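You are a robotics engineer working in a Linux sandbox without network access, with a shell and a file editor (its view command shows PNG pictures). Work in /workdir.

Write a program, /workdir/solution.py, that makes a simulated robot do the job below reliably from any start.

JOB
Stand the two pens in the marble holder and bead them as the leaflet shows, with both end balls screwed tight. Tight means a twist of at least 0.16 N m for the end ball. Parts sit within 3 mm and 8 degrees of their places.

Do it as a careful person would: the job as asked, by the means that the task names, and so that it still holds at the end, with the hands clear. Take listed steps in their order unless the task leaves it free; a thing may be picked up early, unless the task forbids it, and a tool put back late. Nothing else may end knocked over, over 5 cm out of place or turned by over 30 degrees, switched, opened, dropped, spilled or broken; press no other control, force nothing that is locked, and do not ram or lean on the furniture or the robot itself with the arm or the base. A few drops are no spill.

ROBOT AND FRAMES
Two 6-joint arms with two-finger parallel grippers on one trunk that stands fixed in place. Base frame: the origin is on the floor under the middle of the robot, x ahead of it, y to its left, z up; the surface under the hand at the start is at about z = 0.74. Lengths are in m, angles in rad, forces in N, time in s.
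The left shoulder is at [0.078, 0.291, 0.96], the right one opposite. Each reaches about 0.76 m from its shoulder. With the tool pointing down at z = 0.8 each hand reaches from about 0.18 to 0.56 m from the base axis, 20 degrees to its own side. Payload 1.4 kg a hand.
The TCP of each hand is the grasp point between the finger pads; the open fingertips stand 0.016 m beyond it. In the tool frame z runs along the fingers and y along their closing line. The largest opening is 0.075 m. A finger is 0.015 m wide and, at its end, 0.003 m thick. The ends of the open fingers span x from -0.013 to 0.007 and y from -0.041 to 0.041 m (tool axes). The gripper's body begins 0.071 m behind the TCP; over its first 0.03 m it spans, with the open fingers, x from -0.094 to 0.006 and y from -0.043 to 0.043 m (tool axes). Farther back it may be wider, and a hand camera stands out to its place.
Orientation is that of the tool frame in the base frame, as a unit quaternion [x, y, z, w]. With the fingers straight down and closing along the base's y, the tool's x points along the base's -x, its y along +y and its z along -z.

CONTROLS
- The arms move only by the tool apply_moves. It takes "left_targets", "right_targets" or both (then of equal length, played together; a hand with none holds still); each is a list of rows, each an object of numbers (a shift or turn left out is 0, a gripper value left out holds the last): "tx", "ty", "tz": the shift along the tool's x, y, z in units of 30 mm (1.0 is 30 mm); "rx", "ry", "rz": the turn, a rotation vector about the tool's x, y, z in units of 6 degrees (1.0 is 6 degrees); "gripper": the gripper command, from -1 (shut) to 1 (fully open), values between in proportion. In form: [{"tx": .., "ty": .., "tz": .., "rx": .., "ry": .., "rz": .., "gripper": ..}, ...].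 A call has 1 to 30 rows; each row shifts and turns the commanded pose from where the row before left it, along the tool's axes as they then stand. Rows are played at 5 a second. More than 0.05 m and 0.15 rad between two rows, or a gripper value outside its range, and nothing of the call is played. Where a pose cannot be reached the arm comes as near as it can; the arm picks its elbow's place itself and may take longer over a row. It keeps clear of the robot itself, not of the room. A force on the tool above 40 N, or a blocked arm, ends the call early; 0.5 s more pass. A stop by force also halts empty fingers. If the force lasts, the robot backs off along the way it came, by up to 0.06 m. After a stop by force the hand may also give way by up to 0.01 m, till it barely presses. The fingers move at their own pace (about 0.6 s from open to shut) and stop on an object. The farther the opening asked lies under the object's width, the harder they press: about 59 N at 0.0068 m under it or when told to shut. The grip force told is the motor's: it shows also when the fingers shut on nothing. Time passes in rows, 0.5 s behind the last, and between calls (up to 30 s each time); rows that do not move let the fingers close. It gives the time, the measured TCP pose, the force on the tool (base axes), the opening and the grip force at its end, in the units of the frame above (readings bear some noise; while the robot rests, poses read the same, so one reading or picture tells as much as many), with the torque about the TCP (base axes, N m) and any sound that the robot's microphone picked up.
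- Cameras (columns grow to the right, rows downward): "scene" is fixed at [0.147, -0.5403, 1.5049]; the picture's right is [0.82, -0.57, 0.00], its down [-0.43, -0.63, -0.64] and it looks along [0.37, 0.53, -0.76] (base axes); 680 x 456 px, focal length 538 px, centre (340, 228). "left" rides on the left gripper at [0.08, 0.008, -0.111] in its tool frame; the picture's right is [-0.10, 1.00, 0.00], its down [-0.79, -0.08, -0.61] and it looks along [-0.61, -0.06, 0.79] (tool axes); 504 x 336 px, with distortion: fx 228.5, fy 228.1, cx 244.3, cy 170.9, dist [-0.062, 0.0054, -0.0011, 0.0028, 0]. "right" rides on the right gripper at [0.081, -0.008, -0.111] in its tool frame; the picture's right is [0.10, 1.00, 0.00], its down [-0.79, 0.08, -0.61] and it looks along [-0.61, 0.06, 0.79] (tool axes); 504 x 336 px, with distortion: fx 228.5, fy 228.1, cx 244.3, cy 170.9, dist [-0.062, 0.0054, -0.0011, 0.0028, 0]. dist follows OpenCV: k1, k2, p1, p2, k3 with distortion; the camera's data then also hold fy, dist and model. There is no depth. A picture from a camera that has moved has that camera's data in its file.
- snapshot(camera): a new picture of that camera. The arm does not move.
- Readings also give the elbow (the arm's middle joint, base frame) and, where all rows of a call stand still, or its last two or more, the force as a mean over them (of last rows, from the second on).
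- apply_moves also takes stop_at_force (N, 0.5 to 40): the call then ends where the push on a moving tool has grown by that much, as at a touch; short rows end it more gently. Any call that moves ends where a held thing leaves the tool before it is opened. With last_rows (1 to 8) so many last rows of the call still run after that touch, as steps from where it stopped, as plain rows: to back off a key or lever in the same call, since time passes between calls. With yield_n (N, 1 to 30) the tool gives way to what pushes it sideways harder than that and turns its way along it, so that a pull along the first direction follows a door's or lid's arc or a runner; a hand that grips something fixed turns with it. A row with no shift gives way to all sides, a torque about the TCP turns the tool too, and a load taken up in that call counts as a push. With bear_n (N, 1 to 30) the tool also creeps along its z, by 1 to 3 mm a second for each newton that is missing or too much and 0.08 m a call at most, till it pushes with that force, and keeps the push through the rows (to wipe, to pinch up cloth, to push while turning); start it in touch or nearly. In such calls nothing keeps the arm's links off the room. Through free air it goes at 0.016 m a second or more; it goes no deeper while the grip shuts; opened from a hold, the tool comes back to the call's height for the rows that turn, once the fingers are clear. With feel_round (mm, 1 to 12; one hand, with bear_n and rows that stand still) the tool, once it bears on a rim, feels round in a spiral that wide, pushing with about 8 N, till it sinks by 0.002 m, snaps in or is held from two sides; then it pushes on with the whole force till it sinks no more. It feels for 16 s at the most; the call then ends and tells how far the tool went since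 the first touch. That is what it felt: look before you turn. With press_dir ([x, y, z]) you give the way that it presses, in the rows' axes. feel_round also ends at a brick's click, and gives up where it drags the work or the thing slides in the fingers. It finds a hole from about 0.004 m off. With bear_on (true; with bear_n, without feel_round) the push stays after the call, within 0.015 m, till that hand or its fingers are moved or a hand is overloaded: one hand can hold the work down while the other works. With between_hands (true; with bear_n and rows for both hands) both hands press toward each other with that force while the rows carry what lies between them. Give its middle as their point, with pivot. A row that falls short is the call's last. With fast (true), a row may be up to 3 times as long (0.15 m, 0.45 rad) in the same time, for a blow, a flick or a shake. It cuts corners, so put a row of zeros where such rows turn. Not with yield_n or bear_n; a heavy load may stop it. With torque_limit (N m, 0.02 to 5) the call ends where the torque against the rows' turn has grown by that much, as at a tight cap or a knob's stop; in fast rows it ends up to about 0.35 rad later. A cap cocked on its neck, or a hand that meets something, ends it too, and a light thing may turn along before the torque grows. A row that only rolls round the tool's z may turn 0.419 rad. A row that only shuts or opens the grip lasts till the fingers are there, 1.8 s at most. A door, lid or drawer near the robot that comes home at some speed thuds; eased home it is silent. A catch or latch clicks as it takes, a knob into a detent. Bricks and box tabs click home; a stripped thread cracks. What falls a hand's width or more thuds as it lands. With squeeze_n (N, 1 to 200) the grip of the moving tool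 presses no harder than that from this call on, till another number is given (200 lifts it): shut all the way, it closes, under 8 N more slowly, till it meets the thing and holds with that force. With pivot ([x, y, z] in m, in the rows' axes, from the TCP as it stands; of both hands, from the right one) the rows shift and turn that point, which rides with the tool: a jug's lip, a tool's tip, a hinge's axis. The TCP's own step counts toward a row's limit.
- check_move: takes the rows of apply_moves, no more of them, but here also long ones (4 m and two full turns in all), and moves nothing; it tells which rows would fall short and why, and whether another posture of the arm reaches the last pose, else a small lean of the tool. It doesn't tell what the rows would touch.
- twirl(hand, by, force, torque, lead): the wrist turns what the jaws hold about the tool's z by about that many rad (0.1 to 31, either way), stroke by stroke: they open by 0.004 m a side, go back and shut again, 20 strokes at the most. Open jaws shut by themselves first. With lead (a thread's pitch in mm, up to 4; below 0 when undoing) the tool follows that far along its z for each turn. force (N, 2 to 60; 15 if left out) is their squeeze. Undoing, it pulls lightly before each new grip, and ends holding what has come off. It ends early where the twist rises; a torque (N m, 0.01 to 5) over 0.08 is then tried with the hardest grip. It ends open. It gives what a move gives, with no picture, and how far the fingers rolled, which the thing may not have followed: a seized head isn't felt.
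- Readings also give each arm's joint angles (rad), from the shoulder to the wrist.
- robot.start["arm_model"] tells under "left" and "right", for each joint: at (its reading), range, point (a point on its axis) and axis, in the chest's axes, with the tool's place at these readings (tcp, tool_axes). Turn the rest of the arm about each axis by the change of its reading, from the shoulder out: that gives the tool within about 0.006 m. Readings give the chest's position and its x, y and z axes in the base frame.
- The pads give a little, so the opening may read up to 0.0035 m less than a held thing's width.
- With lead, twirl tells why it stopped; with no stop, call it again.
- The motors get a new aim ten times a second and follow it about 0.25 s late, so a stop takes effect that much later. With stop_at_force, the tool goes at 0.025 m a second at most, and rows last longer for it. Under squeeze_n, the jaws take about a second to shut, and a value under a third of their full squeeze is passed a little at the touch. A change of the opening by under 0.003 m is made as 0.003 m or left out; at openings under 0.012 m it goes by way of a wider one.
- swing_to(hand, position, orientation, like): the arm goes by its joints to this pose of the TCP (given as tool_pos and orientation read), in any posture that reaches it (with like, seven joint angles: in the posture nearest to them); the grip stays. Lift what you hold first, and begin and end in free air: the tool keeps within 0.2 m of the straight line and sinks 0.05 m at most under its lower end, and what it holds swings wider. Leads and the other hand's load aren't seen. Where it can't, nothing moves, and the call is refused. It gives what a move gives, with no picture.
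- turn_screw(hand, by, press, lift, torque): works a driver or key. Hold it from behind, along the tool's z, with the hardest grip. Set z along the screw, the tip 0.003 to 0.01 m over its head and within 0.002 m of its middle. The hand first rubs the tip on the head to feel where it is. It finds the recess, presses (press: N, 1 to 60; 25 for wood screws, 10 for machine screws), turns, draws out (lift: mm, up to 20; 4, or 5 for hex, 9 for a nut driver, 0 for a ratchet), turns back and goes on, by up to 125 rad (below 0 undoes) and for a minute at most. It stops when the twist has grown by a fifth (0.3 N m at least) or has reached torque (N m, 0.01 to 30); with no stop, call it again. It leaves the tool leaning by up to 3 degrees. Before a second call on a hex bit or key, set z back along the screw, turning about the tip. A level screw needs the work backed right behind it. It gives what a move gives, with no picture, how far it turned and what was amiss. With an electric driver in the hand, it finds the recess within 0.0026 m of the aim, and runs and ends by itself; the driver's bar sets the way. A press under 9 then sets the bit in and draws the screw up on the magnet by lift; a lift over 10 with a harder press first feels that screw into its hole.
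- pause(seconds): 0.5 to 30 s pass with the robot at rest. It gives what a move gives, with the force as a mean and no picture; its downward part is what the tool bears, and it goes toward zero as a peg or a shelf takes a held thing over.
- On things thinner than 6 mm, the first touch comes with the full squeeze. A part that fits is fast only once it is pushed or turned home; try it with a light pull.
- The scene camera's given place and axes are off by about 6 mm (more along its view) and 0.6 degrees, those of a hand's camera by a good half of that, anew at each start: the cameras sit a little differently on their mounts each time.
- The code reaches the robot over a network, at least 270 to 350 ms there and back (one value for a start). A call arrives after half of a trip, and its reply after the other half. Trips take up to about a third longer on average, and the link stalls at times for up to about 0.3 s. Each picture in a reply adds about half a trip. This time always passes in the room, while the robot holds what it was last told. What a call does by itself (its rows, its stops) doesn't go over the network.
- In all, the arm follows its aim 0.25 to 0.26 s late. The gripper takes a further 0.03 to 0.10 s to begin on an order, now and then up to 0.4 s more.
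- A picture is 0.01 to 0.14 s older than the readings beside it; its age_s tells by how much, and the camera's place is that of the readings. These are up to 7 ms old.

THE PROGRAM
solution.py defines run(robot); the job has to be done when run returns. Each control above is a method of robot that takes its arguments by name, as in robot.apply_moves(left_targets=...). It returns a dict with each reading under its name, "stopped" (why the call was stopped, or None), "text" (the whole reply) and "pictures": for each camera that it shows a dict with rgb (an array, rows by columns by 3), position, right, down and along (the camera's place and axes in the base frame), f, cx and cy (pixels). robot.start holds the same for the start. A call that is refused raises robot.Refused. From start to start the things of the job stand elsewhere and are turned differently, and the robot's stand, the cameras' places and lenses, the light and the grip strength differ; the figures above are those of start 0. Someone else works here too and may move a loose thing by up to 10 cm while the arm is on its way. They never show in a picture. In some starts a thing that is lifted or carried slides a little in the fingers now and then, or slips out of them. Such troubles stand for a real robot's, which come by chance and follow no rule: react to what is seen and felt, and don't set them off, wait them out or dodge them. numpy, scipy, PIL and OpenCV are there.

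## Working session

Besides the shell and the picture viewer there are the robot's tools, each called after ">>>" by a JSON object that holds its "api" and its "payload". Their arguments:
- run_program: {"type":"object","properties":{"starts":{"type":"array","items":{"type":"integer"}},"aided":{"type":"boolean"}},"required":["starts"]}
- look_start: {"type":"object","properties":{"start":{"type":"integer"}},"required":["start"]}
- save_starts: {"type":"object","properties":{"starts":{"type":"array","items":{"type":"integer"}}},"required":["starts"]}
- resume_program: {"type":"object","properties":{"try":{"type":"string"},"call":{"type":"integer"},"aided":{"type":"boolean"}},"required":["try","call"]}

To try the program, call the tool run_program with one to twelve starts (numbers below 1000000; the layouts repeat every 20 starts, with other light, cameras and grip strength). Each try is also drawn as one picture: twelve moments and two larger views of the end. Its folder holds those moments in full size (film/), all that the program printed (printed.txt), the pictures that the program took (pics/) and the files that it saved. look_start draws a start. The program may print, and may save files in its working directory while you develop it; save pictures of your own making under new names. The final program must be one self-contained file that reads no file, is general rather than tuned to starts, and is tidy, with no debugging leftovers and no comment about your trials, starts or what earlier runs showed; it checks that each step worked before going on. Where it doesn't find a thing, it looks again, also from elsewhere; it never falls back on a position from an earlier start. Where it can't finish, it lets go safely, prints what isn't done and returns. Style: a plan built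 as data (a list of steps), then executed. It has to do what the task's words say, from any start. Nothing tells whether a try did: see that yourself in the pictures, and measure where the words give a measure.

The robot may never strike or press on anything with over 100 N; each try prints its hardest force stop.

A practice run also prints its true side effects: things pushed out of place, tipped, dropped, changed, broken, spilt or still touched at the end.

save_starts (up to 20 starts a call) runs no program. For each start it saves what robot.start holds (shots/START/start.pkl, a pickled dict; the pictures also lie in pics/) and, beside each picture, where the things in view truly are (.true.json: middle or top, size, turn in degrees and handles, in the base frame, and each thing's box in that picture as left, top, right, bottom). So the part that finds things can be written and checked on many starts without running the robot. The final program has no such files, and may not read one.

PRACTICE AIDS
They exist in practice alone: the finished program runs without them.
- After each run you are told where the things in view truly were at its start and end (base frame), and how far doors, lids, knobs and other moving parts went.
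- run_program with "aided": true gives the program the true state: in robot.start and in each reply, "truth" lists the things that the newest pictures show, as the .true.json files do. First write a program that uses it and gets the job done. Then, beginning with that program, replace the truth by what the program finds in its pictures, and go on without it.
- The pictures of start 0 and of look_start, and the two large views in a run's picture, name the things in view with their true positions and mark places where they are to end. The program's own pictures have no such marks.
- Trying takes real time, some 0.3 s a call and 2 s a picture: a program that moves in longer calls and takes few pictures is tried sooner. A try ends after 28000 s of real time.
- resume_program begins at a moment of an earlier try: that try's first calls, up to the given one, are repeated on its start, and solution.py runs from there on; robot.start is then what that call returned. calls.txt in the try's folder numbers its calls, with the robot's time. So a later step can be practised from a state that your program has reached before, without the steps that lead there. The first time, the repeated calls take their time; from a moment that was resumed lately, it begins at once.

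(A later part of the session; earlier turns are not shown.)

```bash
cd /workdir; cat src/p4_scene.py
```

```text
# ----------------------------------------------------------------------------------------------
# The things on the table
# ----------------------------------------------------------------------------------------------

@dataclass
class Kind:
    """A kind of bead: its profile (height and radius in mm, about its middle) and its tone."""
    profile: list
    tone: tuple
    wanted: int
    mirrored: bool = True
    tilts: tuple = (0.55, 1.57)  # how far its axis leans when it lies on its side

    def __post_init__(self):
        self.profile = np.array(self.profile + [(-h, r) for h, r in self.profile] * self.mirrored) / 1000
        self.foot, self.width = -self.profile[:, 0].min(), 2 * self.profile[:, 1].max() + 0.0006
        self.height = np.ptp(self.profile[:, 0])

    def rest_height(self, axis):
        """How high above the floor the middle lies when the axis points this way."""
        rise = axis[..., 2:]
        return (np.sqrt(np.maximum(1 - rise**2, 0)) * (self.profile[:, 1] + 0.0003)
                - rise * self.profile[:, 0]).max(-1)


ROUND = [(8, 4), (6, 6.4), (3, 8.4), (0, 8.7)]
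HEXAGON = [(8, 4.3), (3, 9.1)]
DISC = [(4, 6.3), (2, 8.2), (0, 8.4)]
BALL = [(7.2 * np.sin(a), 7.2 * np.cos(a)) for a in degrees_from(-15, 90, 15)] + [(-10.5, 3.7)]
KINDS = {
    "pink round": Kind(ROUND, (0.28, 0.22, 0.01), 2),
    "white disc": Kind(DISC, (-0.10, 0.14, 0.17), 2),
    "green melon": Kind([(8, 4), (6, 7.2), (3, 9.2), (0, 9.6)], (-0.25, -0.16, -0.02), 1),
    "teal round": Kind(ROUND, (-0.81, 0.03, -0.14), 1),
    "yellow hexagon": Kind(HEXAGON, (0.07, -0.59, 0.01), 1),
    "brown barrel": Kind([(8, 5.4), (4, 7.1), (0, 7.6)], (0.34, -0.29, -0.26), 1),
    "orange hexagon": Kind(HEXAGON, (0.40, -0.39, -0.07), 1),
    "end ball": Kind(BALL, (0.19, -0.47, -0.17), 2, mirrored=False, tilts=(1.27, 2.8)),
    "red hexagon": Kind(HEXAGON, (1.08, 0.19, -0.26), 1),
    "blue round": Kind(ROUND, (-0.34, 0.51, -0.17), 1),
    "black disc": Kind(DISC, (0.0, 0.10, -0.35), 1),
}
SPARES = ("red hexagon", "blue round", "black disc")
WHITE, GREY = ((-0.12, 0.16, 0.10), (0.09, 0.10, 0.10)), ((-0.12, 0.24, -0.10), (0.09, 0.12, 0.12))
STEEL, MARBLE_LIGHTNESS = np.array([-0.5, 0.87, 0.0]), 0.1
PEN_TONES = {"gold": ((0.15, -0.55, -0.12), (0.14, 0.18, 0.25)),
             "purple": ((0.22, 0.52, -0.13), (0.2, 0.2, 0.25))}

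HOLDER_HALF, HOLDER_TOP, HOLE_OFFSET, HOLE_RADIUS = (0.065, 0.03, 0.028), 0.796, 0.035, 0.006
BOARD_HALF, BOARD_TOP, PEG_SHOULDER, PEG_TOP = (0.115, 0.052, 0.005), 0.75, 0.755, 0.762
PEGS = np.stack(grid([-0.09, -0.03, 0.03, 0.09], [-0.028, 0.028], [0.0]), -1)
LEAFLET_HALF, LEAFLET_LEAN = (0.002, 0.21, 0.15), np.radians(26.5)
REST_HEIGHT, KIT_HEIGHT, KIT_BEGINS = 0.015, 0.07, -0.3
OVERLAP = 0.013

# Along a pen, from its middle towards the rod's end.
PEN_TIP, CONE_END, COLLAR, ROD_END = -0.081, -0.067, 0.009, 0.081
BALL_LOOSE, BALL_TIGHT, THREAD_TURNS = 0.0865, 0.0835, 6.0
BARREL_RADIUS, ROD_RADIUS = 0.0055, 0.0015
ON_REST, ON_TABLE, STANDING = 0.758, TABLE + BARREL_RADIUS, 0.827
HOLE_DEPTH = HOLDER_TOP - STANDING - PEN_TIP


@dataclass(eq=False)
class Bead:
    """A loose bead or end ball. Its axis runs through the hole; a ball's points away from the collar."""
    name: str
    mark: Mark
    axis: np.ndarray = field(default_factory=UP.copy)

    @property
    def kind(self):
        return KINDS[self.name]

    @property
    def middle(self):
        return self.mark.place

    def boxes(self):
        return [Box(self.middle, (0, 0, 0), radius=self.kind.width / 2)]


@dataclass(eq=False)
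class Pen:
    """A pen. Its axis points to the rod's end; once it stands, it has a hole and takes beads."""
    name: str
    middle: np.ndarray
    axis: np.ndarray
    hole: int = None
    beads: list = field(default_factory=list)
    turns: float = 0.0

    def at(self, along):
        return self.middle + along * self.axis

    def stack_top(self):
        return COLLAR + sum(KINDS[name].height for name in self.beads if name != "end ball")

    def seats(self):
        """How far along the pen the middle of each of its beads lies."""
        kinds = [KINDS[name] for name in self.beads]
        middles = COLLAR + np.cumsum([kind.height for kind in kinds]) - [kind.foot for kind in kinds]
        ball = np.interp(self.turns, [0, THREAD_TURNS], [BALL_LOOSE, BALL_TIGHT])
        return [ball if name == "end ball" else middle for name, middle in zip(self.beads, middles)]

    def lowering(self, name):
        """How far past the rod's end a bead's foot is brought before it is let go."""
        return 0.005 if name == "end ball" else min(0.028, ROD_END - self.stack_top() - 0.003)

    def boxes(self):
        parts = [(PEN_TIP + 0.005, COLLAR - 0.003, BARREL_RADIUS), (COLLAR, ROD_END, 0.003)]
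        parts += [(COLLAR + 0.008, self.stack_top() - 0.006, 0.0105)] * bool(self.beads)
        parts += [(ROD_END, ROD_END + 0.006, 0.009)] * ("end ball" in self.beads)
        return [Box(self.at((low + high) / 2), (0, 0, abs(high - low) / 2), frame_along(self.axis), radius)
                for low, high, radius in parts]

    def stations(self):
        """Where along the pen its outline can be seen, with the radius there."""
        first = HOLDER_TOP - STANDING if self.hole else PEN_TIP
        along = np.arange(first + 0.002, (COLLAR if "end ball" in self.beads else ROD_END) - 0.001, 0.002)
        along = along[(along < COLLAR - 0.001) | (along > self.stack_top() + 0.002)]
        radius = np.interp(along, [PEN_TIP, CONE_END, COLLAR, COLLAR + 0.0001],
                           [0.001, BARREL_RADIUS, BARREL_RADIUS, ROD_RADIUS])
        return (np.r_[along, np.add.outer(self.seats(), [-0.001, 0, 0.001]).ravel()],
                np.r_[radius, np.repeat([KINDS[name].profile[:, 1].max() for name in self.beads], 3)])


def pen_outline(stations, middles, axes, eye):
    """Points and normals of a pen's outline, for one or many poses."""
    along, radius = (np.tile(values, 2)[:, None] for values in stations)
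    side = unit(np.cross(axes, eye - middles))[..., None, :] * np.repeat([1, -1], len(along) // 2)[:, None]
    return middles[..., None, :] + along * axes[..., None, :] + radius * side, side


def rectangle_outline(half_x, half_y, height):
    points = [[x, y, height] for y in (half_y, -half_y) for x in np.linspace(-0.9, 0.9, 14) * half_x]
    points += [[x, y, height] for x in (half_x, -half_x) for y in np.linspace(-0.8, 0.8, 7) * half_y]
    return np.array(points), np.repeat([[0, 1, 0], [0, -1, 0], [1, 0, 0], [-1, 0, 0]], [14, 14, 7, 7], 0)


def placed(*outlines):
    """A function that gives the points and normals of outlines for poses (x, y and yaw)."""
    points, normals = (np.vstack(part) for part in zip(*outlines))

    def at_poses(poses, _eye):
        axes = np.swapaxes(turn(poses[..., 2:] * UP), -1, -2)
        return (poses * [1, 1, 0])[..., None, :] + points @ axes, normals @ axes
    return at_poses


HOLDER_OUTLINE = placed(rectangle_outline(*HOLDER_HALF[:2], HOLDER_TOP), *(
    (HOLE_RADIUS * circle(12) + [x, 0, HOLDER_TOP], circle(12)) for x in (HOLE_OFFSET, -HOLE_OFFSET)))
BOARD_OUTLINE = placed(rectangle_outline(*BOARD_HALF[:2], BOARD_TOP))
LEAFLET_OUTLINE = placed(
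    (np.linspace([0, -0.2, TABLE], [0, 0.2, TABLE], 40), np.tile([-1, 0, 0], (40, 1))),
    *((np.linspace([0, y, TABLE], [0.1 * np.tan(LEAFLET_LEAN), y, TABLE + 0.1], 10), np.tile([0, y, 0], (10, 1)))
      for y in (LEAFLET_HALF[1], -LEAFLET_HALF[1])))


def fit_outline(views, outline, start, steps, screens=(), first=2, paired=False):
    """The pose at which outline(poses, eye) fits the pictures best, and how well it does."""
    shown = [(view, view.shows(outline(np.array(start), view.eye)[0], screens)) for view in views]
    shown = [(view, seen) for view, seen in shown if seen.mean() > 0.2]
    if not shown:
        return np.array(start), 0.0
    best = start
    for gap, scale, reach in ((1.5, 1.0, first), (1.0, 0.3, 2)):
        best, fit = climb(lambda poses: sum(edge_score(view, *outline(poses, view.eye), gap, seen, paired)
                                            for view, seen in shown), best, np.multiply(steps, scale), 2, reach)
    return best, fit / sum(seen.mean() for _, seen in shown)


def box_round(patch, height):
    """The smallest box of a given height that stands on the table round a patch of points."""
    middle, size, angle = cv2.minAreaRect(patch)
    return Box(np.r_[middle, TABLE], np.r_[np.divide(size, 2), height], turn(np.radians(angle) * UP))


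def tone_miss(tones, kind):
    """How unlike a kind these tones are, in standard deviations."""
    spread = np.r_[0.05 + 0.12 * np.abs(kind.tone[:2]), 0.06]
    return norm((tones - kind.tone) / spread)


class Scene:
    """What is where, as far as the pictures have shown it."""

    def __init__(self, calibration):
        self.calibration = calibration
        self.holder = self.leaflet = self.table = None
        self.boards, self.kit, self.beads, self.pens = [], [], [], {}
        self.decoys, self.keep_out = [], []

    def holder_pose(self):
        return np.r_[self.holder.middle[:2], heading_of(self.holder.axes[:, 0])]

    def hole(self, side):
        return self.holder.middle + self.holder.axes @ [side * HOLE_OFFSET, 0, HOLDER_HALF[2]]

    def set_holder(self, pose):
        """Put the holder, and with it the pens that stand in it, at x, y and yaw."""
        self.holder = Box(np.r_[pose[:2], HOLDER_TOP - HOLDER_HALF[2]], HOLDER_HALF, turn(pose[2] * UP))
        for pen in self.pens.values():
            if pen.hole:
                pen.middle, pen.axis = self.hole(pen.hole) + (STANDING - HOLDER_TOP) * UP, UP.copy()

    def obstacles(self, *but):
        things = [thing for thing in self.beads + list(self.pens.values()) if thing not in but]
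        pegs = [Box(board.middle + board.axes @ peg, (0, 0, PEG_TOP - board.middle[2] - 0.003), radius=0.003)
                for board in self.boards for peg in PEGS]
        return ([box for box in (self.holder, self.leaflet) if box and box not in but] + self.boards + pegs
                + self.kit + [box for thing in things for box in thing.boxes()])

    @contextmanager
    def without(self, bead):
        """The scene as it will be once a bead has been picked up."""
        beads, self.beads = self.beads, [other for other in self.beads if other is not bead]
        try:
            yield
        finally:
            self.beads = beads

    @contextmanager
    def holder_at(self, pose, finished=False):
        """The scene as it will be with the holder at this pose, and with both pens beaded if finished."""
        holder, pens = self.holder, self.pens
        self.pens = {name: replace(pen) for name, pen in pens.items()}
        for name, hole in zip(PEN_TONES, (1, -1)) if finished else ():
            self.pens[name] = Pen(name, UP, UP, hole, ["pink round"] * 4 + ["end ball"])
        self.set_holder(pose)
        try:
            yield
        finally:
            self.holder, self.pens = holder, pens

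    def needed_beads(self):
        return [bead for bead in self.beads if bead.name not in SPARES]

    def drop_doubles(self, bead):
        """Forget the beads that would overlap this one."""
        for other in list(self.beads):
            if other is not bead and norm(other.middle - bead.middle) < OVERLAP:
                note("double", other.name, "of", bead.name)
                self.beads.remove(other)
                other.mark.sightings.clear()

    def screens(self, *but):
        """The boxes that may hide something lying on the table."""
        return [box for box in (ROBOT_STAND, self.holder, self.leaflet) if box] + [
            box for pen in self.pens.values() if pen.hole and pen not in but for box in pen.boxes()]

    def floor_at(self, point):
        """The height on which a bead at this place rests."""
        if self.holder and self.holder.distance(np.r_[point[:2], self.holder.middle[2]]) < 0:
            return HOLDER_TOP
        for board in self.boards:
            local = (point - board.middle) @ board.axes * [1, 1, 0]
            if (np.abs(local) - BOARD_HALF < 0.004).all():
                return PEG_SHOULDER if norm(PEGS - local).min() < 0.008 else BOARD_TOP
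        return TABLE

    def find_holder(self, views, area=WORK_AREA):
        """Look for the holder's white top with its two dark holes."""
        points = area_grid(HOLDER_TOP, area)
        tones = tone_map(views, points)
        dent = np.clip(tones[..., 2] - cv2.medianBlur(np.ascontiguousarray(tones[..., 2]), 5)
                       + tones[..., 2] - cv2.GaussianBlur(tones[..., 2], (0, 0), 5), -0.2, 0)
        template = frame_template(*HOLDER_HALF[:2], 0.005) + [(1, 0, 0, *HOLDER_HALF[:2])] + [
            (-0.5, x, 0, 0.004, 0.004) for x in (HOLE_OFFSET, -HOLE_OFFSET)]
        yaws = degrees_from(-90, 85, 5) + (self.holder_pose()[2] if self.holder else 0)
        starts = [np.r_[place[:2], yaw] for place, yaw, _ in matches(
            likeness(tones, *WHITE) + 4 * dent, points, template, yaws, 4)]
        starts += [self.holder_pose()] if self.holder else []
        fits = [fit_outline(views, HOLDER_OUTLINE, start, [0.002, 0.002, 0.03]) for start in starts]
        pose, fit = max(fits, key=lambda fit: fit[1])
        note("holder", pose, *[f[1] for f in fits])
        if fit > 0.25:
            self.set_holder(pose)
        return fit > 0.25

    def track_holder(self, view, least=0.27):
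        """Where a picture shows the holder, or None if it does not fit that well near where it was."""
        start = self.holder_pose()
        screens = [box for pen in self.pens.values() if pen.hole for box in pen.boxes()[1:]]
        pose, fit = fit_outline([view], HOLDER_OUTLINE, start, [0.0012, 0.0012, 0.015], screens, 3)
        note("track", (pose - start) * 1e3, fit)
        return pose if fit > least else None

    def find_furnishing(self, views):
        """The leaflet, the boards, the table's edge and other kit: what is only to be avoided."""
        points = area_grid(BOARD_TOP)
        tones = tone_map(views, points, self.screens())
        template = [(1, 0.012, 0, 0.012, 0.21), (-1, -0.012, 0, 0.012, 0.21),
                    (-0.3, 0.01, 0.235, 0.01, 0.015), (-0.3, 0.01, -0.235, 0.01, 0.015)]
        foot, yaw, score = matches(likeness(tones, *WHITE), points, template, degrees_from(-45, 45, 1.5))[0]
        if score > 0.25:
            pose = fit_outline(views, LEAFLET_OUTLINE, np.r_[foot[:2] + 0.01 * level(yaw)[:2], yaw],
                               [0.002, 0.004, 0.01], self.screens(), 3)[0]
            axes = turn(pose[2] * UP) @ turn([0, LEAFLET_LEAN, 0])
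            self.leaflet = Box(np.r_[pose[:2], TABLE] + axes @ (LEAFLET_HALF * np.array([1, 0, 1])),
                               LEAFLET_HALF, axes)
        self.find_boards(views, tones, points)
        wood = (norm(tones[..., :2]) < 0.08) & (tones[..., 2] > -0.2) & tones.any(-1)
        self.table = box_round(np.vstack(patches(smoothed(wood, cv2.MORPH_OPEN, 7), points, 0.006)), 0.1)
< truncated lines 307-405 >
..._table(blob[0], -0.01)
                 and all(norm((blob[0] - other[0])[:2]) > 0.017 for other in blobs[:i])]
        places, tones, strengths = (np.reshape([blob[k] for blob in blobs], shape)
                                    for k, shape in enumerate([(-1, 3), (-1, 3), -1]))
        usual = np.array([0.33 * norm(np.array(KINDS[name].tone)) for name in names])[:, None]
        cost = np.array([tone_miss(tones, KINDS[name])**2 for name in names]).reshape(len(names), -1)
        cost = cost + 3 * np.maximum(np.log(usual / strengths), 0)**2
        note("beads", [(name, np.sort(row)[:3].round(1).tolist()) for name, row in zip(names, cost)])
        found = [self.add_bead(names[row], places[column])
                 for row, column in zip(*linear_sum_assignment(np.c_[cost, np.full((len(names),) * 2, 16)]))
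                 if column < len(blobs)]
        for bead in found:
            for view in views:
                self.sight(view, bead, 0.006)
        return found

    def add_bead(self, name, place):
        self.beads.append(Bead(name, self.new_mark(np.r_[place[:2], self.floor_at(place) + KINDS[name].foot])))
        return self.beads[-1]

    def new_mark(self, place):
        self.calibration.marks.append(Mark(place, place, (0.004, 0.004, 0.0008)))
        return self.calibration.marks[-1]

    def fit_axis(self, bead, views):
        """Fit a lying bead's axis to close pictures. Gives middle, axis and the lead of 'upright'."""
        kind, floor = bead.kind, self.floor_at(bead.middle)
        screens = self.screens() + self.boards

        def pose_of(poses):
            axes = np.sin(poses[..., 2:3]) * level(poses[..., 3]) + np.cos(poses[..., 2:3]) * UP
            return np.concatenate([poses[..., :2], floor + kind.rest_height(axes)[..., None]], -1), axes

        def score(poses):
            middles, axes = pose_of(poses)
            total = 0
            for view in views:
                toward = unit(view.eye - bead.middle)
                points, normals = solid_outline(kind.profile, axes, toward, 24)
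                seen = view.shows(bead.middle + solid_outline(kind.profile, UP, toward, 24)[0], screens)
                total += edge_score(view, middles[:, None] + points, normals, 1.2, seen)
                if kind.mirrored and seen.mean() > 0.6:
                    total += 0.25 * hole_score(view, middles, axes, kind)
            return total / len(views)

        shifts = np.stack(grid(*[np.arange(-0.004, 0.0045, 0.001)] * 2), -1) + bead.middle[:2]
        fits = []
        for low, high in ((0, 0), kind.tilts):
            tilts, ways = grid(np.arange(low, high + 0.01, 0.25), degrees_from(0, 350, 12) * bool(high))
            starts = np.unique(np.c_[tilts, ways], axis=0)
            starts = np.c_[np.repeat(shifts, len(starts), 0), np.tile(starts, (len(shifts), 1))]
            starts[:, :2] += (kind.foot - kind.height / 2) * pose_of(starts)[1][:, :2]
            scores = np.concatenate([score(part) for part in np.array_split(starts, len(starts) // 500 + 1)])
            fits.append(climb(lambda poses: score(poses) - (poses[:, 2] < low) - (poses[:, 2] > high),
                              starts[np.argmax(scores)], [0.0005, 0.0005, 0.12, 0.1], 3, 1))
        lead = fits[0][1] - fits[1][1]
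        return *pose_of(fits[int(lead < 0)][0]), lead

    def outline_in_sight(self, view, bead):
        """A lying bead's outline and which of its points a picture shows, or None if it shows too few."""
        toward, distance = unit(view.eye - bead.middle), norm(view.eye - bead.middle)
        if toward[2] < 0.1 or distance > 0.55 or not view.shows(bead.middle):
            return None
        outline = solid_outline(bead.kind.profile, bead.axis, toward)
        screens = self.screens() + [other.boxes()[0] for other in self.beads
                                    if OVERLAP < norm(other.middle - bead.middle) < 0.06
                                    and norm(view.eye - other.middle) < distance]
        screens += self.boards * (self.floor_at(bead.middle) == TABLE)
        seen = view.shows(bead.middle + 1.15 * outline[0], screens)
        return (outline, seen) if seen.mean() > 0.7 else None

    def sight(self, view, bead, search):
        """Measure a lying bead in a picture for the calibration. Tells if it was made out."""
        outline, seen = self.outline_in_sight(view, bead) or (None, None)
        if not outline:
            return False
        found, fit = measure(view, bead.middle, outline, search, seen / seen.mean())
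        if fit < 0.25 or tint_share(view, found + 0.6 * outline[0][seen], bead.kind) < 0.5:
            return False
        bead.mark.sightings.append((view, view.ray_to(found), 0.4))
        return True


def sideways(view, point):
    """The level direction across the line of sight."""
    return unit(np.cross(UP, point - view.eye))


def fit_lean(view, pen, along, screens, reach, lean=0.04):
    """How far across the line of sight a point of a nearly upright pen truly lies, and the fit."""
    stations, side, count = pen.stations(), sideways(view, pen.middle), int(reach / 0.0006)
    points, normals = pen_outline(stations, pen.middle, pen.axis, view.eye)
    levers = np.tile([np.ones_like(stations[0]), stations[0] - along], 2)
    change, fit = fit_outline([view], lambda changes, _: (points + (changes @ levers)[..., None] * side, normals),
                              np.zeros(2), [0.0006, lean / count], screens, count, True)
    return change[0], fit


def fit_held_pen(view, name, spot, axis, hinge):
    """The axis of a pen that may have turned between the pads about the gripped spot, and the fit."""
    stations, side = Pen(name, spot, axis).stations(), np.cross(hinge, axis)
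    barrel = np.linspace(CONE_END, COLLAR - 0.008, 20)[:, None]

    def score(changes):
        axes = turn(changes[:, :1] * hinge) @ axis
        middles = spot + changes[:, 1:] * side - PEN_GRIP * axes
        points, normals = pen_outline(stations, middles, axes, view.eye)
        tones = pick_pixels(view.sharp, view.project(middles[:, None] + barrel * axes[:, None]))
        return (edge_score(view, points, normals, 1.5, view.shows(points), True)
                + 0.3 * likeness(tones[..., :2], *np.array(PEN_TONES[name])[:, :2]).mean(-1))

    options = np.stack(grid(degrees_from(-60, 60, 0.6), np.arange(-0.004, 0.0045, 0.001)), -1)
    start = options[np.argmax(np.concatenate([score(part) for part in np.array_split(options, 8)]))]
    change, fit = climb(score, start, [0.005, 0.0005], 1)
    return turn(change[0] * hinge) @ axis, fit


def fingers_hide(arm, eye, points):
    """Whether one of an arm's fingers is between the eye and points that lie between its pads."""
    tcp, axes = arm.pose()
    eye, points = (eye - tcp) @ axes, (points - tcp) @ axes
    hidden = np.zeros(len(points), bool)
    for plane in np.sign(eye[1]) * (arm.width / 2 + np.array([0.0, 0.004])) if abs(eye[1]) > 0.02 else ():
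        x, _, z = (points + ((plane - points[:, 1]) / (eye[1] - points[:, 1]))[:, None] * (eye - points)).T
        hidden |= (z < 0.0165) & (x < 0.007) & (x > -0.008 - 0.65 * (0.016 - z))
    return hidden


def fit_bead(view, name, middle, axis, search, hand=None):
    """Where across the line of sight a bead near this place lies, or None. A hand may be holding it."""
    points, normals = solid_outline(KINDS[name].profile, axis, unit(view.eye - middle))
    seen = ~fingers_hide(hand, view.eye, middle + points) if hand else view.shows(middle + points)
    if seen.mean() < 0.3:
        return None
    found, fit = measure(view, middle, (points, normals), search, seen / seen.mean())
    inner = found + 0.7 * points[seen]
    share = tint_share(view, inner[~fingers_hide(hand, view.eye, inner)] if hand else inner, KINDS[name])
    note("bead", name, view.arm.name, seen.mean(), fit, share, (found - middle) * 1e3)
    return found if fit > 0.25 and share > 0.4 else None


def finger_outline(view, hand):
    """Points and normals of the outline of a hand's fingertips, as the other hand's camera sees them."""
    tcp, axes = hand.pose()
    fingers = [tcp + ((FINGER_END + [0, hand.width / 2, 0]) * [1, side, 1]) @ axes.T for side in (1, -1)]
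    outline = []
    for finger, other in (fingers, fingers[::-1]):
        hull = cv2.convexHull(view.project(finger), returnPoints=False).ravel()
        cover = cv2.convexHull(view.project(other))
        for start, end in finger[[pair for pair in zip(hull, np.roll(hull, -1)) if FINGER_END[pair, 2].max() > 0],]:
            normal = unit(np.cross(end - start, start - view.eye))
            normal *= np.sign(dot(normal, start - finger.mean(0)))
            points = start + np.arange(0.0008, norm(end - start) - 0.0005, 0.0015)[:, None] * unit(end - start)
            outline += [(point, normal) for point in points
                        if cv2.pointPolygonTest(cover, view.project(point + 0.0015 * normal).tolist(), False) < 0]
    return np.swapaxes(outline, 0, 1)


def fit_hand(view, hand, kind, middle, axis):
    """How far across the line of sight the other hand's dark fingers, with a bead between them, truly lie."""
    toward, pixel = unit(view.eye - middle), PIXEL * norm(view.eye - middle)
    edges, outward = finger_outline(view, hand)
    free = (norm(np.cross(edges - middle, toward)) > kind.width / 2 + 0.001) | (dot(edges - middle, toward) > 0)
    points, normals = solid_outline(kind.profile, axis, toward)
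    seen, inner = ~fingers_hide(hand, view.eye, middle + points), middle + np.vstack([0.75 * points, 0.45 * points])
    inner, across = inner[~fingers_hide(hand, view.eye, inner)], frame_along(toward)[:, :2].T

    def score(changes):
        shifts = (changes @ across)[:, None]
        dark, light = (pick_pixels(view.sharp, view.project((edges + way * pixel * outward)[free] + shifts))[..., 2]
                       for way in (-1.5, 1.5))
        return (((light - dark) / (np.abs(light - dark) + 0.2)).mean(-1)
                + edge_score(view, middle + points + shifts, normals, 1.5, seen)
                + 0.003 * has_tint(view, inner + shifts, kind.tone).sum(-1) - 1000 * dot(changes, changes))

    change, fit = climb(score, [0, 0], [pixel, pixel], 2, int(0.009 / pixel))
    return change @ across, fit


def fit_gripped_bead(view, hand, kind, middle, axis):
    """Where a bead lies between the other hand's fingers, in a view that has been fitted to these."""
    tcp, axes = hand.pose()
    pixel, sight = PIXEL * norm(view.eye - middle), unit(((middle - tcp) @ axes - hand.mount()[0]) * [1, 0, 1])
    ways = np.array([sight, np.cross(sight, [0, 1, 0])]) @ axes.T
    edges, outward = finger_outline(view, hand)
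    finger = np.median(pick_pixels(view.sharp, view.project(edges - 2.5 * pixel * outward)), 0)
    outline, normals = solid_outline(kind.profile, axis, unit(view.eye - middle))

    def score(changes):
        points = middle + (changes @ ways)[:, None] + outline
        seen = ~fingers_hide(hand, view.eye, points.reshape(-1, 3)).reshape(len(changes), -1)
        inner, outer = (pick_pixels(view.sharp, view.project(points + way * pixel * normals)) for way in (-1.1, 1.1))
        step = norm(inner - outer)
        no_finger = np.clip(((inner - finger)[..., 2] + norm((inner - finger)[..., :2])) / 0.3 - 0.5, 0, 1)
        return (seen * (no_finger * step / (step + 0.2) - 0.3)).mean(-1) - changes**2 @ [1500, 10000]

    return middle + climb(score, [0, 0], [0.0007, 0.0005], 2, 8)[0] @ ways


def hole_score(view, middles, axes, kind):
    """How much darker than all round it the mouth of a bead's hole is, for many poses."""
    facing = dot(axes, unit(view.eye - middles))
    outward = axes * np.sign(facing)[..., None]
    first = unit(np.cross(outward, [0.3, 0.5, 0.01]))
    ring = circle(8)[:, :2] @ np.stack([first, np.cross(outward, first)], -2)
    mouths = (middles + (kind.foot - 0.0004) * outward)[..., None, :]
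    around, inside = (pick_pixels(view.sharp, view.project(points))[..., 2] for points in (
        mouths + 0.0042 * ring - 0.0008 * outward[..., None, :], mouths + 0.0008 * ring))
    contrast = np.sort(around, -1)[..., 1:4].mean(-1) - inside.mean(-1)
    return np.maximum(contrast / (np.abs(contrast) + 0.1), -0.3) * np.clip(np.abs(facing) / 0.25 - 0.5, 0, 1)


def has_tint(view, points, tone):
    """Which of these points have the tint of a tone, in whatever light or shade they lie."""
    tones, shades = pick_pixels(view.sharp, view.project(points)), view.shades(tone)
    tint = np.stack([np.interp(tones[..., 2], shades[:, 2], shades[:, k]) for k in (0, 1)], -1)
    tints = np.array([tint, (tint + tone[:2]) / 2])
    along = np.clip(dot(tones[..., :2], tints) / dot(tints, tints), 0.6, 1.5)[..., None] * tints
    return (norm(tones[..., :2] - along) < 0.1 + 0.15 * norm(along)).any(0)


def tint_share(view, points, kind):
    return has_tint(view, points, kind.tone).sum() / max(len(points), 1)


def pen_tints(view, pen, screens, reach=0.006):
    """For a standing pen's barrel and each of its beads: the share of it that has the right tint.

    The pen is shifted to where that fits best. Parts that are hidden get NaN.
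    """
    side, toward = sideways(view, pen.middle), unit(view.eye - pen.middle)
    up = unit(np.cross(toward, side)) * np.sign(np.cross(toward, side)[2])
    front = unit(toward * [1, 1, 0])
    parts = [(-0.008, 0.012, BARREL_RADIUS, PEN_TONES[pen.name][0])]
    parts += [(seat, 0.35 * KINDS[name].foot, KINDS[name].width / 2, KINDS[name].tone)
              for name, seat in zip(pen.beads, pen.seats())]
    across, along = (values[:, None] for values in grid(np.linspace(-0.5, 0.5, 5), np.linspace(-1, 1, 3)))
    shifts = np.stack(grid(np.arange(-reach, reach + 1e-4, 0.001), np.arange(-0.004, 0.0041, 0.001)), -1) @ [side, up]
    shares = np.full((len(parts), len(shifts)), np.nan)
    for share, (middle, half, radius, tone) in zip(shares, parts):
        points = pen.at(middle + half * along) + radius * (across * side + 0.9 * front)
        seen = view.shows(points, screens)
        if seen.mean() > 0.5:
            share[:] = has_tint(view, points[seen] + shifts[:, None], tone).mean(-1)
    return shares[:, np.argmax(np.nansum(shares, 0) - 10 * norm(shifts))]


def bead_lead(view, pen, screens):
    """How much more clearly a picture shows the outline of a standing pen's newest bead than the bare rod."""
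    seat, side = pen.seats()[-1], sideways(view, pen.middle)
    middle = pen.at(seat) + fit_lean(view, pen, seat, screens, 0.009)[0] * side
    along, normals = np.tile(np.linspace(-0.001, 0.003, 5), 2)[:, None], np.repeat([side, -side], 5, 0)
    rod = middle + along * UP + ROD_RADIUS * normals + np.linspace(-0.001, 0.001, 5)[:, None, None] * side
    outline = solid_outline(KINDS[pen.beads[-1]].profile, UP, unit(view.eye - middle))
    return measure(view, middle, outline, 0.002)[1] - edge_score(view, rod, normals, paired=True).max()


def note(*words):
    pass
```

```bash
cd /workdir; cat src/p7_hands.py
```

```text
# ----------------------------------------------------------------------------------------------
# Handling
# ----------------------------------------------------------------------------------------------

GENTLE, FULL = 25, 200
TEST_SHIFT, TEST_PULL, OVER_BALL = 0.005, 0.02, 0.028
TIGHT = 0.18

# Where to aim, one try after the other, beside the place that the pictures give: ahead and to the side.
NUDGES = [(0, 0), (0, 0), (1, 0), (-1, 0), (0, 1), (0, -1), (0, 0), (1.5, 0), (-1.5, 0)]


class Hands(Observer):
    """The skills: picking up, putting down, standing a pen, threading and screwing."""

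    def __init__(self, robot):
        super().__init__(robot)
        self.held = self.grasp = self.origin = None

    def hold(self, thing, grasp):
        """Note what a hand holds now, as balls in its tool frame."""
        self.held, self.grasp = thing, grasp
        if isinstance(thing, Pen):
            along = np.linspace(PEN_TIP + 0.004, ROD_END, 14)[:, None] - PEN_GRIP
            grasp.arm.load = np.c_[grasp.spot + along * thing.axis @ grasp.axes, [0.006] * len(along)]
        else:
            grasp.arm.load = np.r_[grasp.spot, thing.kind.foot][None]

    def held_pose(self):
        """Where the gripped spot is now, and the axis of the held thing."""
        tcp, axes = self.grasp.arm.pose()
        return tcp + axes @ self.grasp.spot, axes @ self.grasp.axes.T @ self.held.axis

    def release(self):
        self.last_seen = self.held_pose()[0]
        self.motion.grip(self.grasp.arm, self.grasp.opening)
        self.held, self.grasp.arm.load = None, np.zeros((0, 4))

    def still_held(self):
        width = self.grasp.arm.width
        if isinstance(self.held, Pen):
            return 0.0012 < width < 2 * ROD_RADIUS + 0.002
        return self.held.kind.width - 0.006 < width < max(self.held.kind.width, self.held.kind.height) + 0.002

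    def check_grip(self):
        """Raise if the thing is not between the fingers, or has slipped out."""
        if not self.still_held():
            name, arm = self.held.name, self.grasp.arm
            note("width", arm.width * 1e3)
            self.release()
            raise Trouble(f"the {arm.name} hand does not hold the {name}")

    def lift(self, arm, height):
        point = arm.pose()[0]
        self.motion.slide(arm, point + min(0.015, height) * way_up(point), touch=25)
        self.motion.slide(arm, point + height * way_up(point), pace=STEADY)

    def withdraw(self, arm):
        """Free a hand from close quarters: back along its fingers if they lie flat and are empty, else up."""
        loaded = len(arm.load) > 0
        if not loaded and arm.squeeze > 5:
            self.motion.grip(arm, min(arm.width + 0.014, FULLY_OPEN))
        if arm.clearance(arm.q, arm.width, self.obstacles()) < 0.015:
            point, axes = arm.pose()
            way = -axes[:, 2] if axes[2, 2] > -0.55 and not loaded else way_up(point)
            steps = point + np.arange(0.01, 0.065, 0.01)[:, None] * way
            reachable = np.cumprod(arm.joints_for(steps, axes)[1] > 0.02).sum()
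            if reachable:
                self.motion.slide(arm, steps[reachable - 1], touch=20)

    def descend(self, arm, point, axes, touch, pace=SLOW, within=np.inf):
        """Go down to a pose, or till something is touched. Gives how far above it the tool ends.

        The joints' friction holds it back and can feign a touch, so within a height it goes on as long
        as it gains ground.
        """
        short = (arm.pose()[0] - point)[2]
        while True:
            self.motion.slide(arm, point, axes, pace, touch)
            before, short = short, (arm.pose()[0] - point)[2]
            if not 0.002 < short < min(before - 0.001, within):
                return short

    def reach_for(self, grasp, point, sighted):
        """Bring the open hand round a spot of a lying thing. sighted(view) gives the spot anew, or None."""
        arm, motion, up = grasp.arm, self.motion, way_up(point)
        self.park(motion.other(arm))
        motion.grip(arm, grasp.opening)
        self.go(arm, arm.joints_for(grasp.tool_at(point) + HOVER * up, grasp.axes)[0])
        for height in (HOVER, NEAR):
            motion.slide(arm, grasp.tool_at(point) + height * up, grasp.axes, touch=20)
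            found = sighted(self.snap(arm))
            point = point if found is None else found
        motion.settle(arm, grasp.tool_at(point) + NEAR * up, 0.001)
        if self.descend(arm, grasp.tool_at(point), grasp.axes, 12) > 0.003:
            raise Trouble("the fingers met something on the way down")
        motion.settle(arm, grasp.tool_at(point), 0.0008)
        tcp, axes = arm.pose()
        self.origin = axes, point
        return replace(grasp, axes=axes, spot=(point - tcp) @ axes * [1, 0, 1])

    def pick_bead(self, bead, grasp):
        def sighted(view):
            if not self.scene.outline_in_sight(view, bead):
                return None
            if not self.scene.sight(view, bead, 0.005):
                raise Trouble(f"the {bead.name} is no longer where it was")
            self.calibration.adjust()
            ray = view.axes @ bead.mark.sightings[-1][1]
            return view.eye + ray * dot(ray, bead.middle - view.eye)

        grasp = self.reach_for(grasp, bead.middle, sighted)
        for squeeze in (GENTLE, FULL):
            self.motion.grip(grasp.arm, 0, squeeze)
        self.scene.beads.remove(bead)
        self.hold(bead, grasp)
        self.check_grip()
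        self.lift(grasp.arm, HOVER)
        self.check_grip()
        note("picked", bead.name, grasp.arm.name, grasp.spot * 1e3, grasp.arm.width * 1e3)

    def pick_pen(self, pen, grasp):
        views = []

        def sighted(view):
            views.append(view)
            fit = self.scene.fit_pen(pen, views, 0.001)
            note("pen fit", fit)
            if fit < 0.2 and view.shows(pen.middle, self.scene.screens()):
                raise Trouble(f"the {pen.name} pen is no longer where it was")
            return pen.at(PEN_GRIP)

        grasp = self.reach_for(grasp, pen.at(PEN_GRIP), sighted)
        self.motion.grip(grasp.arm, 0, FULL)
        del self.scene.pens[pen.name]
        self.hold(pen, grasp)
        self.lift(grasp.arm, HOVER)
        self.check_grip()
        note("picked", pen.name, grasp.arm.name, grasp.spot * 1e3, grasp.arm.width * 1e3)

    def put_down(self, axes, place):
        """Set the held thing down, with the gripped spot at about this place."""
        arm, thing = self.grasp.arm, self.held
        point = place - axes @ self.grasp.spot
        self.park(self.motion.other(arm))
        self.go(arm, arm.joints_for(point + HOVER * way_up(place), axes)[0], STEADY)
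        self.check_grip()
        self.motion.slide(arm, point + 0.008 * way_up(place), axes)
        self.descend(arm, point - 0.002 * UP, axes, 7, CREEP)
        middle, axis = self.held_pose()
        self.release()
        self.lift(arm, HOVER)
        if isinstance(thing, Pen):
            self.scene.pens[thing.name] = Pen(thing.name, middle - PEN_GRIP * axis, axis)
        else:
            self.scene.add_bead(thing.name, middle)

    def shift_holder(self, shift):
        """Grip the holder across its width and draw it over the table to a new pose."""
        scene, arm = self.scene, shift.grasp.arm

        def sighted(view):
            pose = scene.track_holder(view)
            return None if pose is None else np.r_[pose[:2], scene.holder.middle[2]]

        grasp = self.reach_for(shift.grasp, scene.holder.middle, sighted)
        self.motion.grip(arm, 0, FULL)
        if abs(arm.width - 2 * HOLDER_HALF[1]) > 0.005:
            raise Trouble(f"the {arm.name} hand missed the holder")
        axes = turn((shift.pose - scene.holder_pose())[2] * UP) @ grasp.axes
        scene.set_holder(shift.pose)
        point = scene.holder.middle - axes @ grasp.spot + 0.002 * UP
        self.motion.slide(arm, point, axes, CREEP)
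        self.motion.settle(arm, point, 0.004)
        self.motion.grip(arm, FULLY_OPEN)
        self.lift(arm, HOVER)

    def line_up(self, axes, point, cameras, offset, tolerance):
        """Where the tool has to be to have the held thing over its target, starting from a guess.

        offset(view) tells how far across the view the target lies from the thing, or gives None.
        """
        arm = self.grasp.arm
        for _ in range(3):
            self.motion.slide(arm, point, axes)
            self.motion.settle(arm, point, 0.0012)
            tcp, views = arm.pose()[0], [self.snap(camera) for camera in cameras]
            seen = [(sideways(view, self.held_pose()[0]), offset(view)) for view in views]
            seen = [(side, shift + dot(side, tcp - point)) for side, shift in seen if shift is not None]
            if not seen:
                raise Trouble("the target is not where it was")
            sides, shifts = map(np.array, zip(*seen))
            point = point + np.linalg.solve(sides.T @ sides + 0.02 * np.eye(3), sides.T @ shifts)
            note("line up", (point - tcp) * 1e3)
            if norm((point - tcp)[:2]) < tolerance:
                break
        return point

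    def tries(self, axes, point, cameras, offset, step):
        """Line the held thing up anew for each try, and give where to aim and how hard to touch."""
        ways = np.array([np.cross(axes[:, 1], UP), axes[:, 1] * [1, 1, 0]])
        for number, nudge in enumerate(NUDGES):
            point = self.line_up(axes, point, cameras, offset, step)
            yield point + step * (nudge @ ways), 7 + 0.4 * number

    def take_positions(self, target, axes, posts):
        """Bring the held thing high over its target and post the other hand. Gives the cameras to use."""
        arm, other = self.grasp.arm, self.motion.other(self.grasp.arm)
        self.park(other)
        self.go(arm, arm.joints_for(target - axes @ self.grasp.spot, axes)[0], STEADY)
        self.check_grip()
        for post in posts:
            path = self.route(other, post)
            if path is not None:
                with suppress(FallsShort):
                    self.motion.follow(other, path, FAST)
                self.open_wide(other)
                return [arm, other]
        note("NO POST")
        return [arm]

    def bring_pen_over(self, side):
        """Hold the pen upright over a hole, whichever way it has turned in the fingers."""
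        arm, hole = self.grasp.arm, self.scene.hole(side)
        for _ in range(3):
            attitudes = upright_attitudes(self.grasp.axes, self.held.axis)
            load, arm.load = arm.load, arm.load[:0]
            costs = self.planner.insertion_costs(arm, side, attitudes, self.grasp.spot)
            arm.load = load
            axes, posts = self.planner.watched(self.grasp, attitudes, costs, hole + (PEN_HANG + GAP) * UP,
                                              hole + 0.03 * UP, pen_rating)
            watch = self.take_positions(hole + (PEN_HANG + 0.03) * UP, axes, posts)
            axis, fit = fit_held_pen(self.snap(watch[-1]), self.held.name, *self.held_pose(), arm.pose()[1][:, 1])
            note("held pen", axis, fit)
            if fit < 0.2:
                raise Trouble(f"the {self.held.name} pen cannot be made out in the hand")
            self.hold(replace(self.held, axis=axis), replace(self.grasp, axes=arm.pose()[1]))
            if axis[2] > np.cos(0.05):
                return axes, watch
        raise Trouble(f"the {self.held.name} pen keeps turning in the fingers")

    def insert_pen(self, side):
        """Stand the held pen in a hole. Gives an arm whose camera has it in sight."""
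        axes, watch = self.bring_pen_over(side)
        scene, pen, grasp, arm, length = self.scene, self.held, self.grasp, self.grasp.arm, PEN_HANG

        def offset(view):
            spot, axis = self.held_pose()
            shift, fit = fit_lean(view, Pen(pen.name, spot - PEN_GRIP * axis, axis), PEN_TIP, [], 0.012, 0.08)
            pose = scene.track_holder(view)
            note("pen", view.arm.name, shift * 1e3, fit)
            if pose is None or fit < 0.2:
                return None
            hole = np.r_[pose[:2], 0] + side * HOLE_OFFSET * level(pose[2])
            return dot(hole - spot + length * axis, sideways(view, spot)) - shift

        guess = scene.hole(side) + GAP * UP + length * pen.axis - axes @ grasp.spot
        for point, touch in self.tries(axes, guess, watch[1:], offset, 0.003):
            self.motion.settle(arm, point, 0.001)
            short = self.descend(arm, point - (GAP + HOLE_DEPTH) * pen.axis, axes, touch + 3, within=HOLE_DEPTH - 0.004)
            note("inserted", short * 1e3, arm.force)
            if short < 0.015 or not self.still_held():
                break
            self.lift(arm, point[2] - arm.pose()[0][2])
        else:
            raise Trouble(f"the {pen.name} pen does not go into its hole")
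        self.release()
        scene.pens[pen.name] = Pen(pen.name, pen.middle, pen.axis, side)
        scene.set_holder(scene.holder_pose())
        self.motion.slide(arm, arm.pose()[0] - 0.035 * axes[:, 2])
        return watch[-1]

    def rod_lean(self, view, pen, along=ROD_END):
        """How far across a view a point of a pen's rod lies from where it should, and the fit."""
        screens = self.scene.screens(pen) + [Box(self.held_pose()[0], (0, 0, 0), radius=0.8 * self.held.kind.foot)]
        shift, fit = fit_lean(view, pen, along, screens, 0.009)
        note("rod", view.arm.name, shift * 1e3, fit, pen_tints(view, pen, screens))
        return shift, 0 if (pen_tints(view, pen, screens) < 0.4).all() else fit

    def rod_offset(self, view, pen, along=ROD_END):
        """How far across a view a point of a pen's rod lies from the held bead, or None."""
        arm, pose = self.grasp.arm, self.held_pose()
        if view.arm is arm:
            middle = fit_bead(view, self.held.name, *pose, 0.004, arm)
        else:
            shift, fit = fit_hand(view, arm, self.held.kind, *pose)
            view.eye = view.eye - shift
            middle = fit_gripped_bead(view, arm, self.held.kind, *pose) if fit > 0.3 else None
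            note("hand", shift * 1e3, fit, None if middle is None else (middle - pose[0]) * 1e3)
        shift, fit = self.rod_lean(view, pen, along)
        if middle is None or fit < 0.2:
            return None
        return dot(pen.at(along) - middle, sideways(view, middle)) + shift

    def bring_bead_over(self, pen):
        """Hold the bead over a pen's rod. If that is not plainly where it was, look for the holder first."""
        grasp, name = self.grasp, self.held.name
        attitudes = upright_attitudes(grasp.axes, self.held.axis)
        for looked in (False, True):
            costs = self.planner.threading_costs(grasp.arm, pen, name, attitudes, grasp.spot)
            above = pen.at(ROD_END) + (KINDS[name].foot + GAP) * UP
            axes, posts = self.planner.watched(grasp, attitudes, costs, above, above - 0.025 * UP, bead_rating)
            watch = self.take_positions(above + 0.02 * UP, axes, posts)
            leans = (self.rod_lean(self.snap(camera), pen) for camera in watch)
            if looked or all(abs(shift) < 0.0055 and fit > 0.3 for shift, fit in leans):
                return axes, above, watch
            note("DOUBT")
            self.check_holder()

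    def slip_on(self, pen):
        """Lower the held bead or end ball onto a pen's rod. Gives an arm whose camera has it in sight."""
        name, grasp, arm = self.held.name, self.grasp, self.grasp.arm
        axes, above, watch = self.bring_bead_over(pen)
        has_caught = self.ball_has_caught if name == "end ball" else self.bead_has_caught
        for point, touch in self.tries(axes, above - axes @ grasp.spot, watch,
                                       lambda view: self.rod_offset(view, pen), 0.0015):
            self.motion.settle(arm, point - 0.005 * UP)
            note("before", (arm.pose()[0] - point) * 1e3, np.cross(axes[:, 1], UP))
            depth = pen.lowering(name) + 0.003 * (name == "end ball")
            for push in (touch, touch + 5):
                short = self.descend(arm, point - (GAP + depth) * UP, axes, push, within=depth - 0.004)
                note("lowered" if push == touch else "again", short * 1e3, arm.force, (arm.pose()[0] - point) * 1e3)
                if short < depth - 0.004:
                    break
            if not self.still_held() or has_caught(pen, watch):
                break
        else:
            raise Trouble(f"the {name} does not go onto the rod")
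        self.release()
        pen.beads.append(name)
        self.lift(arm, max(above[2] + 0.02 - arm.pose()[0][2], 0.03))
        return watch[-1]

    def bead_has_caught(self, pen, cameras):
        """Whether the rod runs through the lowered bead, and leans along when that is moved a little aside."""
        arm, spot = self.grasp.arm, self.held_pose()[0]
        tcp, axes = arm.pose()
        along = spot[2] - STANDING
        if along - self.held.kind.foot > ROD_END - 0.007:
            return False

        def misses(camera, limit):
            offset = self.rod_offset(self.snap(camera), pen, along)
            note("through", camera.name, np.float64(offset) * 1e3)
            return [] if offset is None else [abs(offset) > limit]

        verdicts = [miss for camera, limit in zip(cameras, (0.003, 0.005)) for miss in misses(camera, limit)]
        if not any(verdicts):
            aside = np.copysign(TEST_SHIFT, dot(pen.middle - spot, axes[:, 1])) * axes[:, 1]
            self.motion.settle(arm, tcp + aside, 0.001)
            verdicts += misses(arm, 0.002)
            self.motion.settle(arm, tcp, 0.001)
        return bool(verdicts) and not any(verdicts)

    def ball_has_caught(self, pen, cameras):
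        """Pull lightly at the held end ball. If it has caught on the thread, the pen comes up with it."""
        arm = self.grasp.arm
        low, axes = arm.pose()
        self.motion.slide(arm, low + TEST_PULL * UP)
        raised = replace(pen, middle=pen.middle + (arm.pose()[0] - low)[2] * UP)
        screens = self.scene.screens(pen) + [Box(self.held_pose()[0], (0, 0, 0), radius=0.008)]
        lead = 0
        for view in map(self.snap, cameras):
            lead += np.nansum(pen_tints(view, raised, screens) - pen_tints(view, pen, screens))
            note("pull", view.arm.name, pen_tints(view, raised, screens), pen_tints(view, pen, screens))
        if lead > 0:
            self.descend(arm, low, axes, 7)
        return lead > 0

    def sight_ball(self, ball, arm):
        """Tie the calibration to an end ball on its pen, as this arm's camera sees it now."""
        view = self.snap(arm)
        found = fit_bead(view, ball.name, ball.middle, UP, 0.006)
        if found is not None:
            ball.mark.sightings.append((view, view.ray_to(found), 0.2))
            self.calibration.adjust()
        return found is not None

    def hover(self, plan, middle, heading):
        axes = attitude(heading, plan.pitch)
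        with suppress(FallsShort):
            self.go(plan.turner, plan.turner.joints_for(middle - axes @ BALL_SPOT + OVER_BALL * UP, axes)[0])

    def survey_ball(self, pen, plan, place):
        """Look at a pen's end ball from along the stroke, ending above the stroke's beginning."""
        ball, seen = Bead("end ball", self.scene.new_mark(place)), 0
        for heading in plan.headings[[-1, len(plan.headings) // 2, 0]]:
            self.hover(plan, ball.middle, heading)
            seen += self.sight_ball(ball, plan.turner)
        if seen < 2:
            raise Trouble(f"the {pen.name} pen's end ball is not where it was")
        note("ball at", ball.middle * 1e3, (ball.middle - place) * 1e3)
        return ball

    def hold_barrel(self, pen, plan, ball):
        grasp, arm, motion = plan.hold, plan.hold.arm, self.motion
        along = barrel_grip(np.arccos(-grasp.axes[2, 2]))
        leaning = replace(pen, axis=unit(ball.middle - self.scene.hole(pen.hole)))
        leaning.middle = ball.middle - pen.seats()[-1] * leaning.axis
        point = grasp.tool_at(leaning.at(along))
        motion.grip(arm, grasp.opening)
        self.go(arm, arm.joints_for(point - 0.045 * grasp.axes[:, 2], grasp.axes)[0])
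        motion.slide(arm, point - 0.02 * grasp.axes[:, 2], grasp.axes)
        view = self.snap(arm)
        shift, fit = fit_lean(view, leaning, along, [self.scene.holder], 0.006)
        note("barrel", shift * 1e3, fit)
        if fit < 0.2:
            raise Trouble(f"the {pen.name} pen is not where it was")
        point = point + shift * sideways(view, pen.middle)
        motion.slide(arm, point, grasp.axes, touch=12)
        motion.settle(arm, point)
        motion.grip(arm, 0, FULL)
        note("holding", arm.width * 1e3, arm.force)
        if abs(arm.width - 2 * BARREL_RADIUS) > 0.0025:
            raise Trouble(f"the {arm.name} hand missed the {pen.name} pen's barrel")

    @staticmethod
    def arc(plan, middle, heading):
        """Joints, and their slack, that swing the turning hand round the ball's axis to a heading."""
        arm, centre = plan.turner, plan.headings.mean()
        now = centre + heading_of(arm.pose()[1][:, 1] @ turn((centre + np.pi / 2) * UP))
        axes = attitude(np.linspace(now, heading, int(abs(heading - now) / 0.08) + 2), plan.pitch)
        return arm.joints_for(middle - axes @ BALL_SPOT, axes)

    def stroke(self, plan, middle, end, pace, twist=None):
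        """Swing the turning hand to one end of the stroke. Tells if a twist stopped it."""
        path = self.arc(plan, middle, plan.headings[end])[0]
        return self.motion.follow(plan.turner, path[1:], pace, start=path[0], torque_limit=twist)

    def trim_stroke(self, plan, middle):
        """Shorten the stroke till the arm can make it beside the other one, with a little to spare."""
        arm, axes = plan.turner, attitude(plan.headings, plan.pitch)
        room = arm.self_clearance(arm.joints_for(middle - axes @ BALL_SPOT, axes)[0], BALL_OPENING, plan.hold.arm)
        while np.ptp(plan.headings) > SHORTEST_STROKE + 0.1 and min(room[0], room[-1]) < 0.004:
            end = 0 if room[0] < room[-1] else -1
            plan.headings, room = np.delete(plan.headings, end), np.delete(room, end)
        note("room", room * 1e3)
        self.hover(plan, middle, plan.headings.mean())
        for end, spare in ((0, 0.06), (-1, -0.06)):
            while not all(slack.min() > 0.01 and self.motion.can_follow(arm, path) for path, slack in (
                    self.arc(plan, middle + rise * UP, plan.headings[end] + spare) for rise in (-0.004, OVER_BALL))):
                plan.headings = np.delete(plan.headings, end)
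                note("trimmed", end, len(plan.headings))
                if len(plan.headings) < 5:
                    raise Trouble(f"the {arm.name} hand has no room to turn")

    def screw_down(self, pen, plan):
        """Hold a pen's barrel and turn its end ball, stroke by stroke, till it is tight."""
        arm, motion = plan.turner, self.motion
        self.park(plan.hold.arm)
        ball = self.survey_ball(pen, plan, pen.at(pen.seats()[-1]))
        self.park(arm)
        self.hold_barrel(pen, plan, ball)
        motion.grip(arm, BALL_OPENING)
        self.trim_stroke(plan, ball.middle)
        top = self.survey_ball(pen, plan, ball.middle).middle
        axes = attitude(plan.headings[0], plan.pitch)
        if self.descend(arm, top - axes @ BALL_SPOT, axes, 12) > 0.005:
            raise Trouble("the fingers met something on the way down")
        stops, seat, enough = 0, pen.seats()[-1], max(pen.turns, THREAD_TURNS) + 2
        while stops < 3:
            middle = top - (seat - pen.seats()[-1]) * UP
            motion.slide(arm, middle - axes @ BALL_SPOT, axes)
            motion.settle(arm, middle - arm.pose()[1] @ BALL_SPOT, 0.0008)
            motion.grip(arm, 0, FULL)
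            if abs(arm.width - KINDS["end ball"].width + 0.001) > 0.003:
                raise Trouble(f"the {arm.name} hand missed the {pen.name} pen's end ball")
            begun = arm.pose()[1]
            stopped = self.stroke(plan, middle, -1, STEADY, TIGHT)
            turned = norm(turn_vector(arm.pose()[1] @ begun.T))
            stops = stops + 1 if stopped and turned < 0.5 else 0
            pen.turns += turned / (2 * np.pi)
            note("stroke", pen.turns, int(stopped), arm.width * 1e3, arm.squeeze, arm.force, arm.torque[2], plan.hold.arm.width * 1e3)
            motion.grip(arm, BALL_OPENING)
            if pen.turns > enough:
                raise Trouble(f"the {pen.name} pen's end ball does not get tight")
            self.stroke(plan, middle, 0, FAST)
        if pen.turns < THREAD_TURNS - 1:
            raise Trouble(f"the {pen.name} pen's end ball sticks before it is home")
        self.lift(arm, 0.03)
        self.withdraw(plan.hold.arm)
        with suppress(Trouble):
            self.park_both()
```

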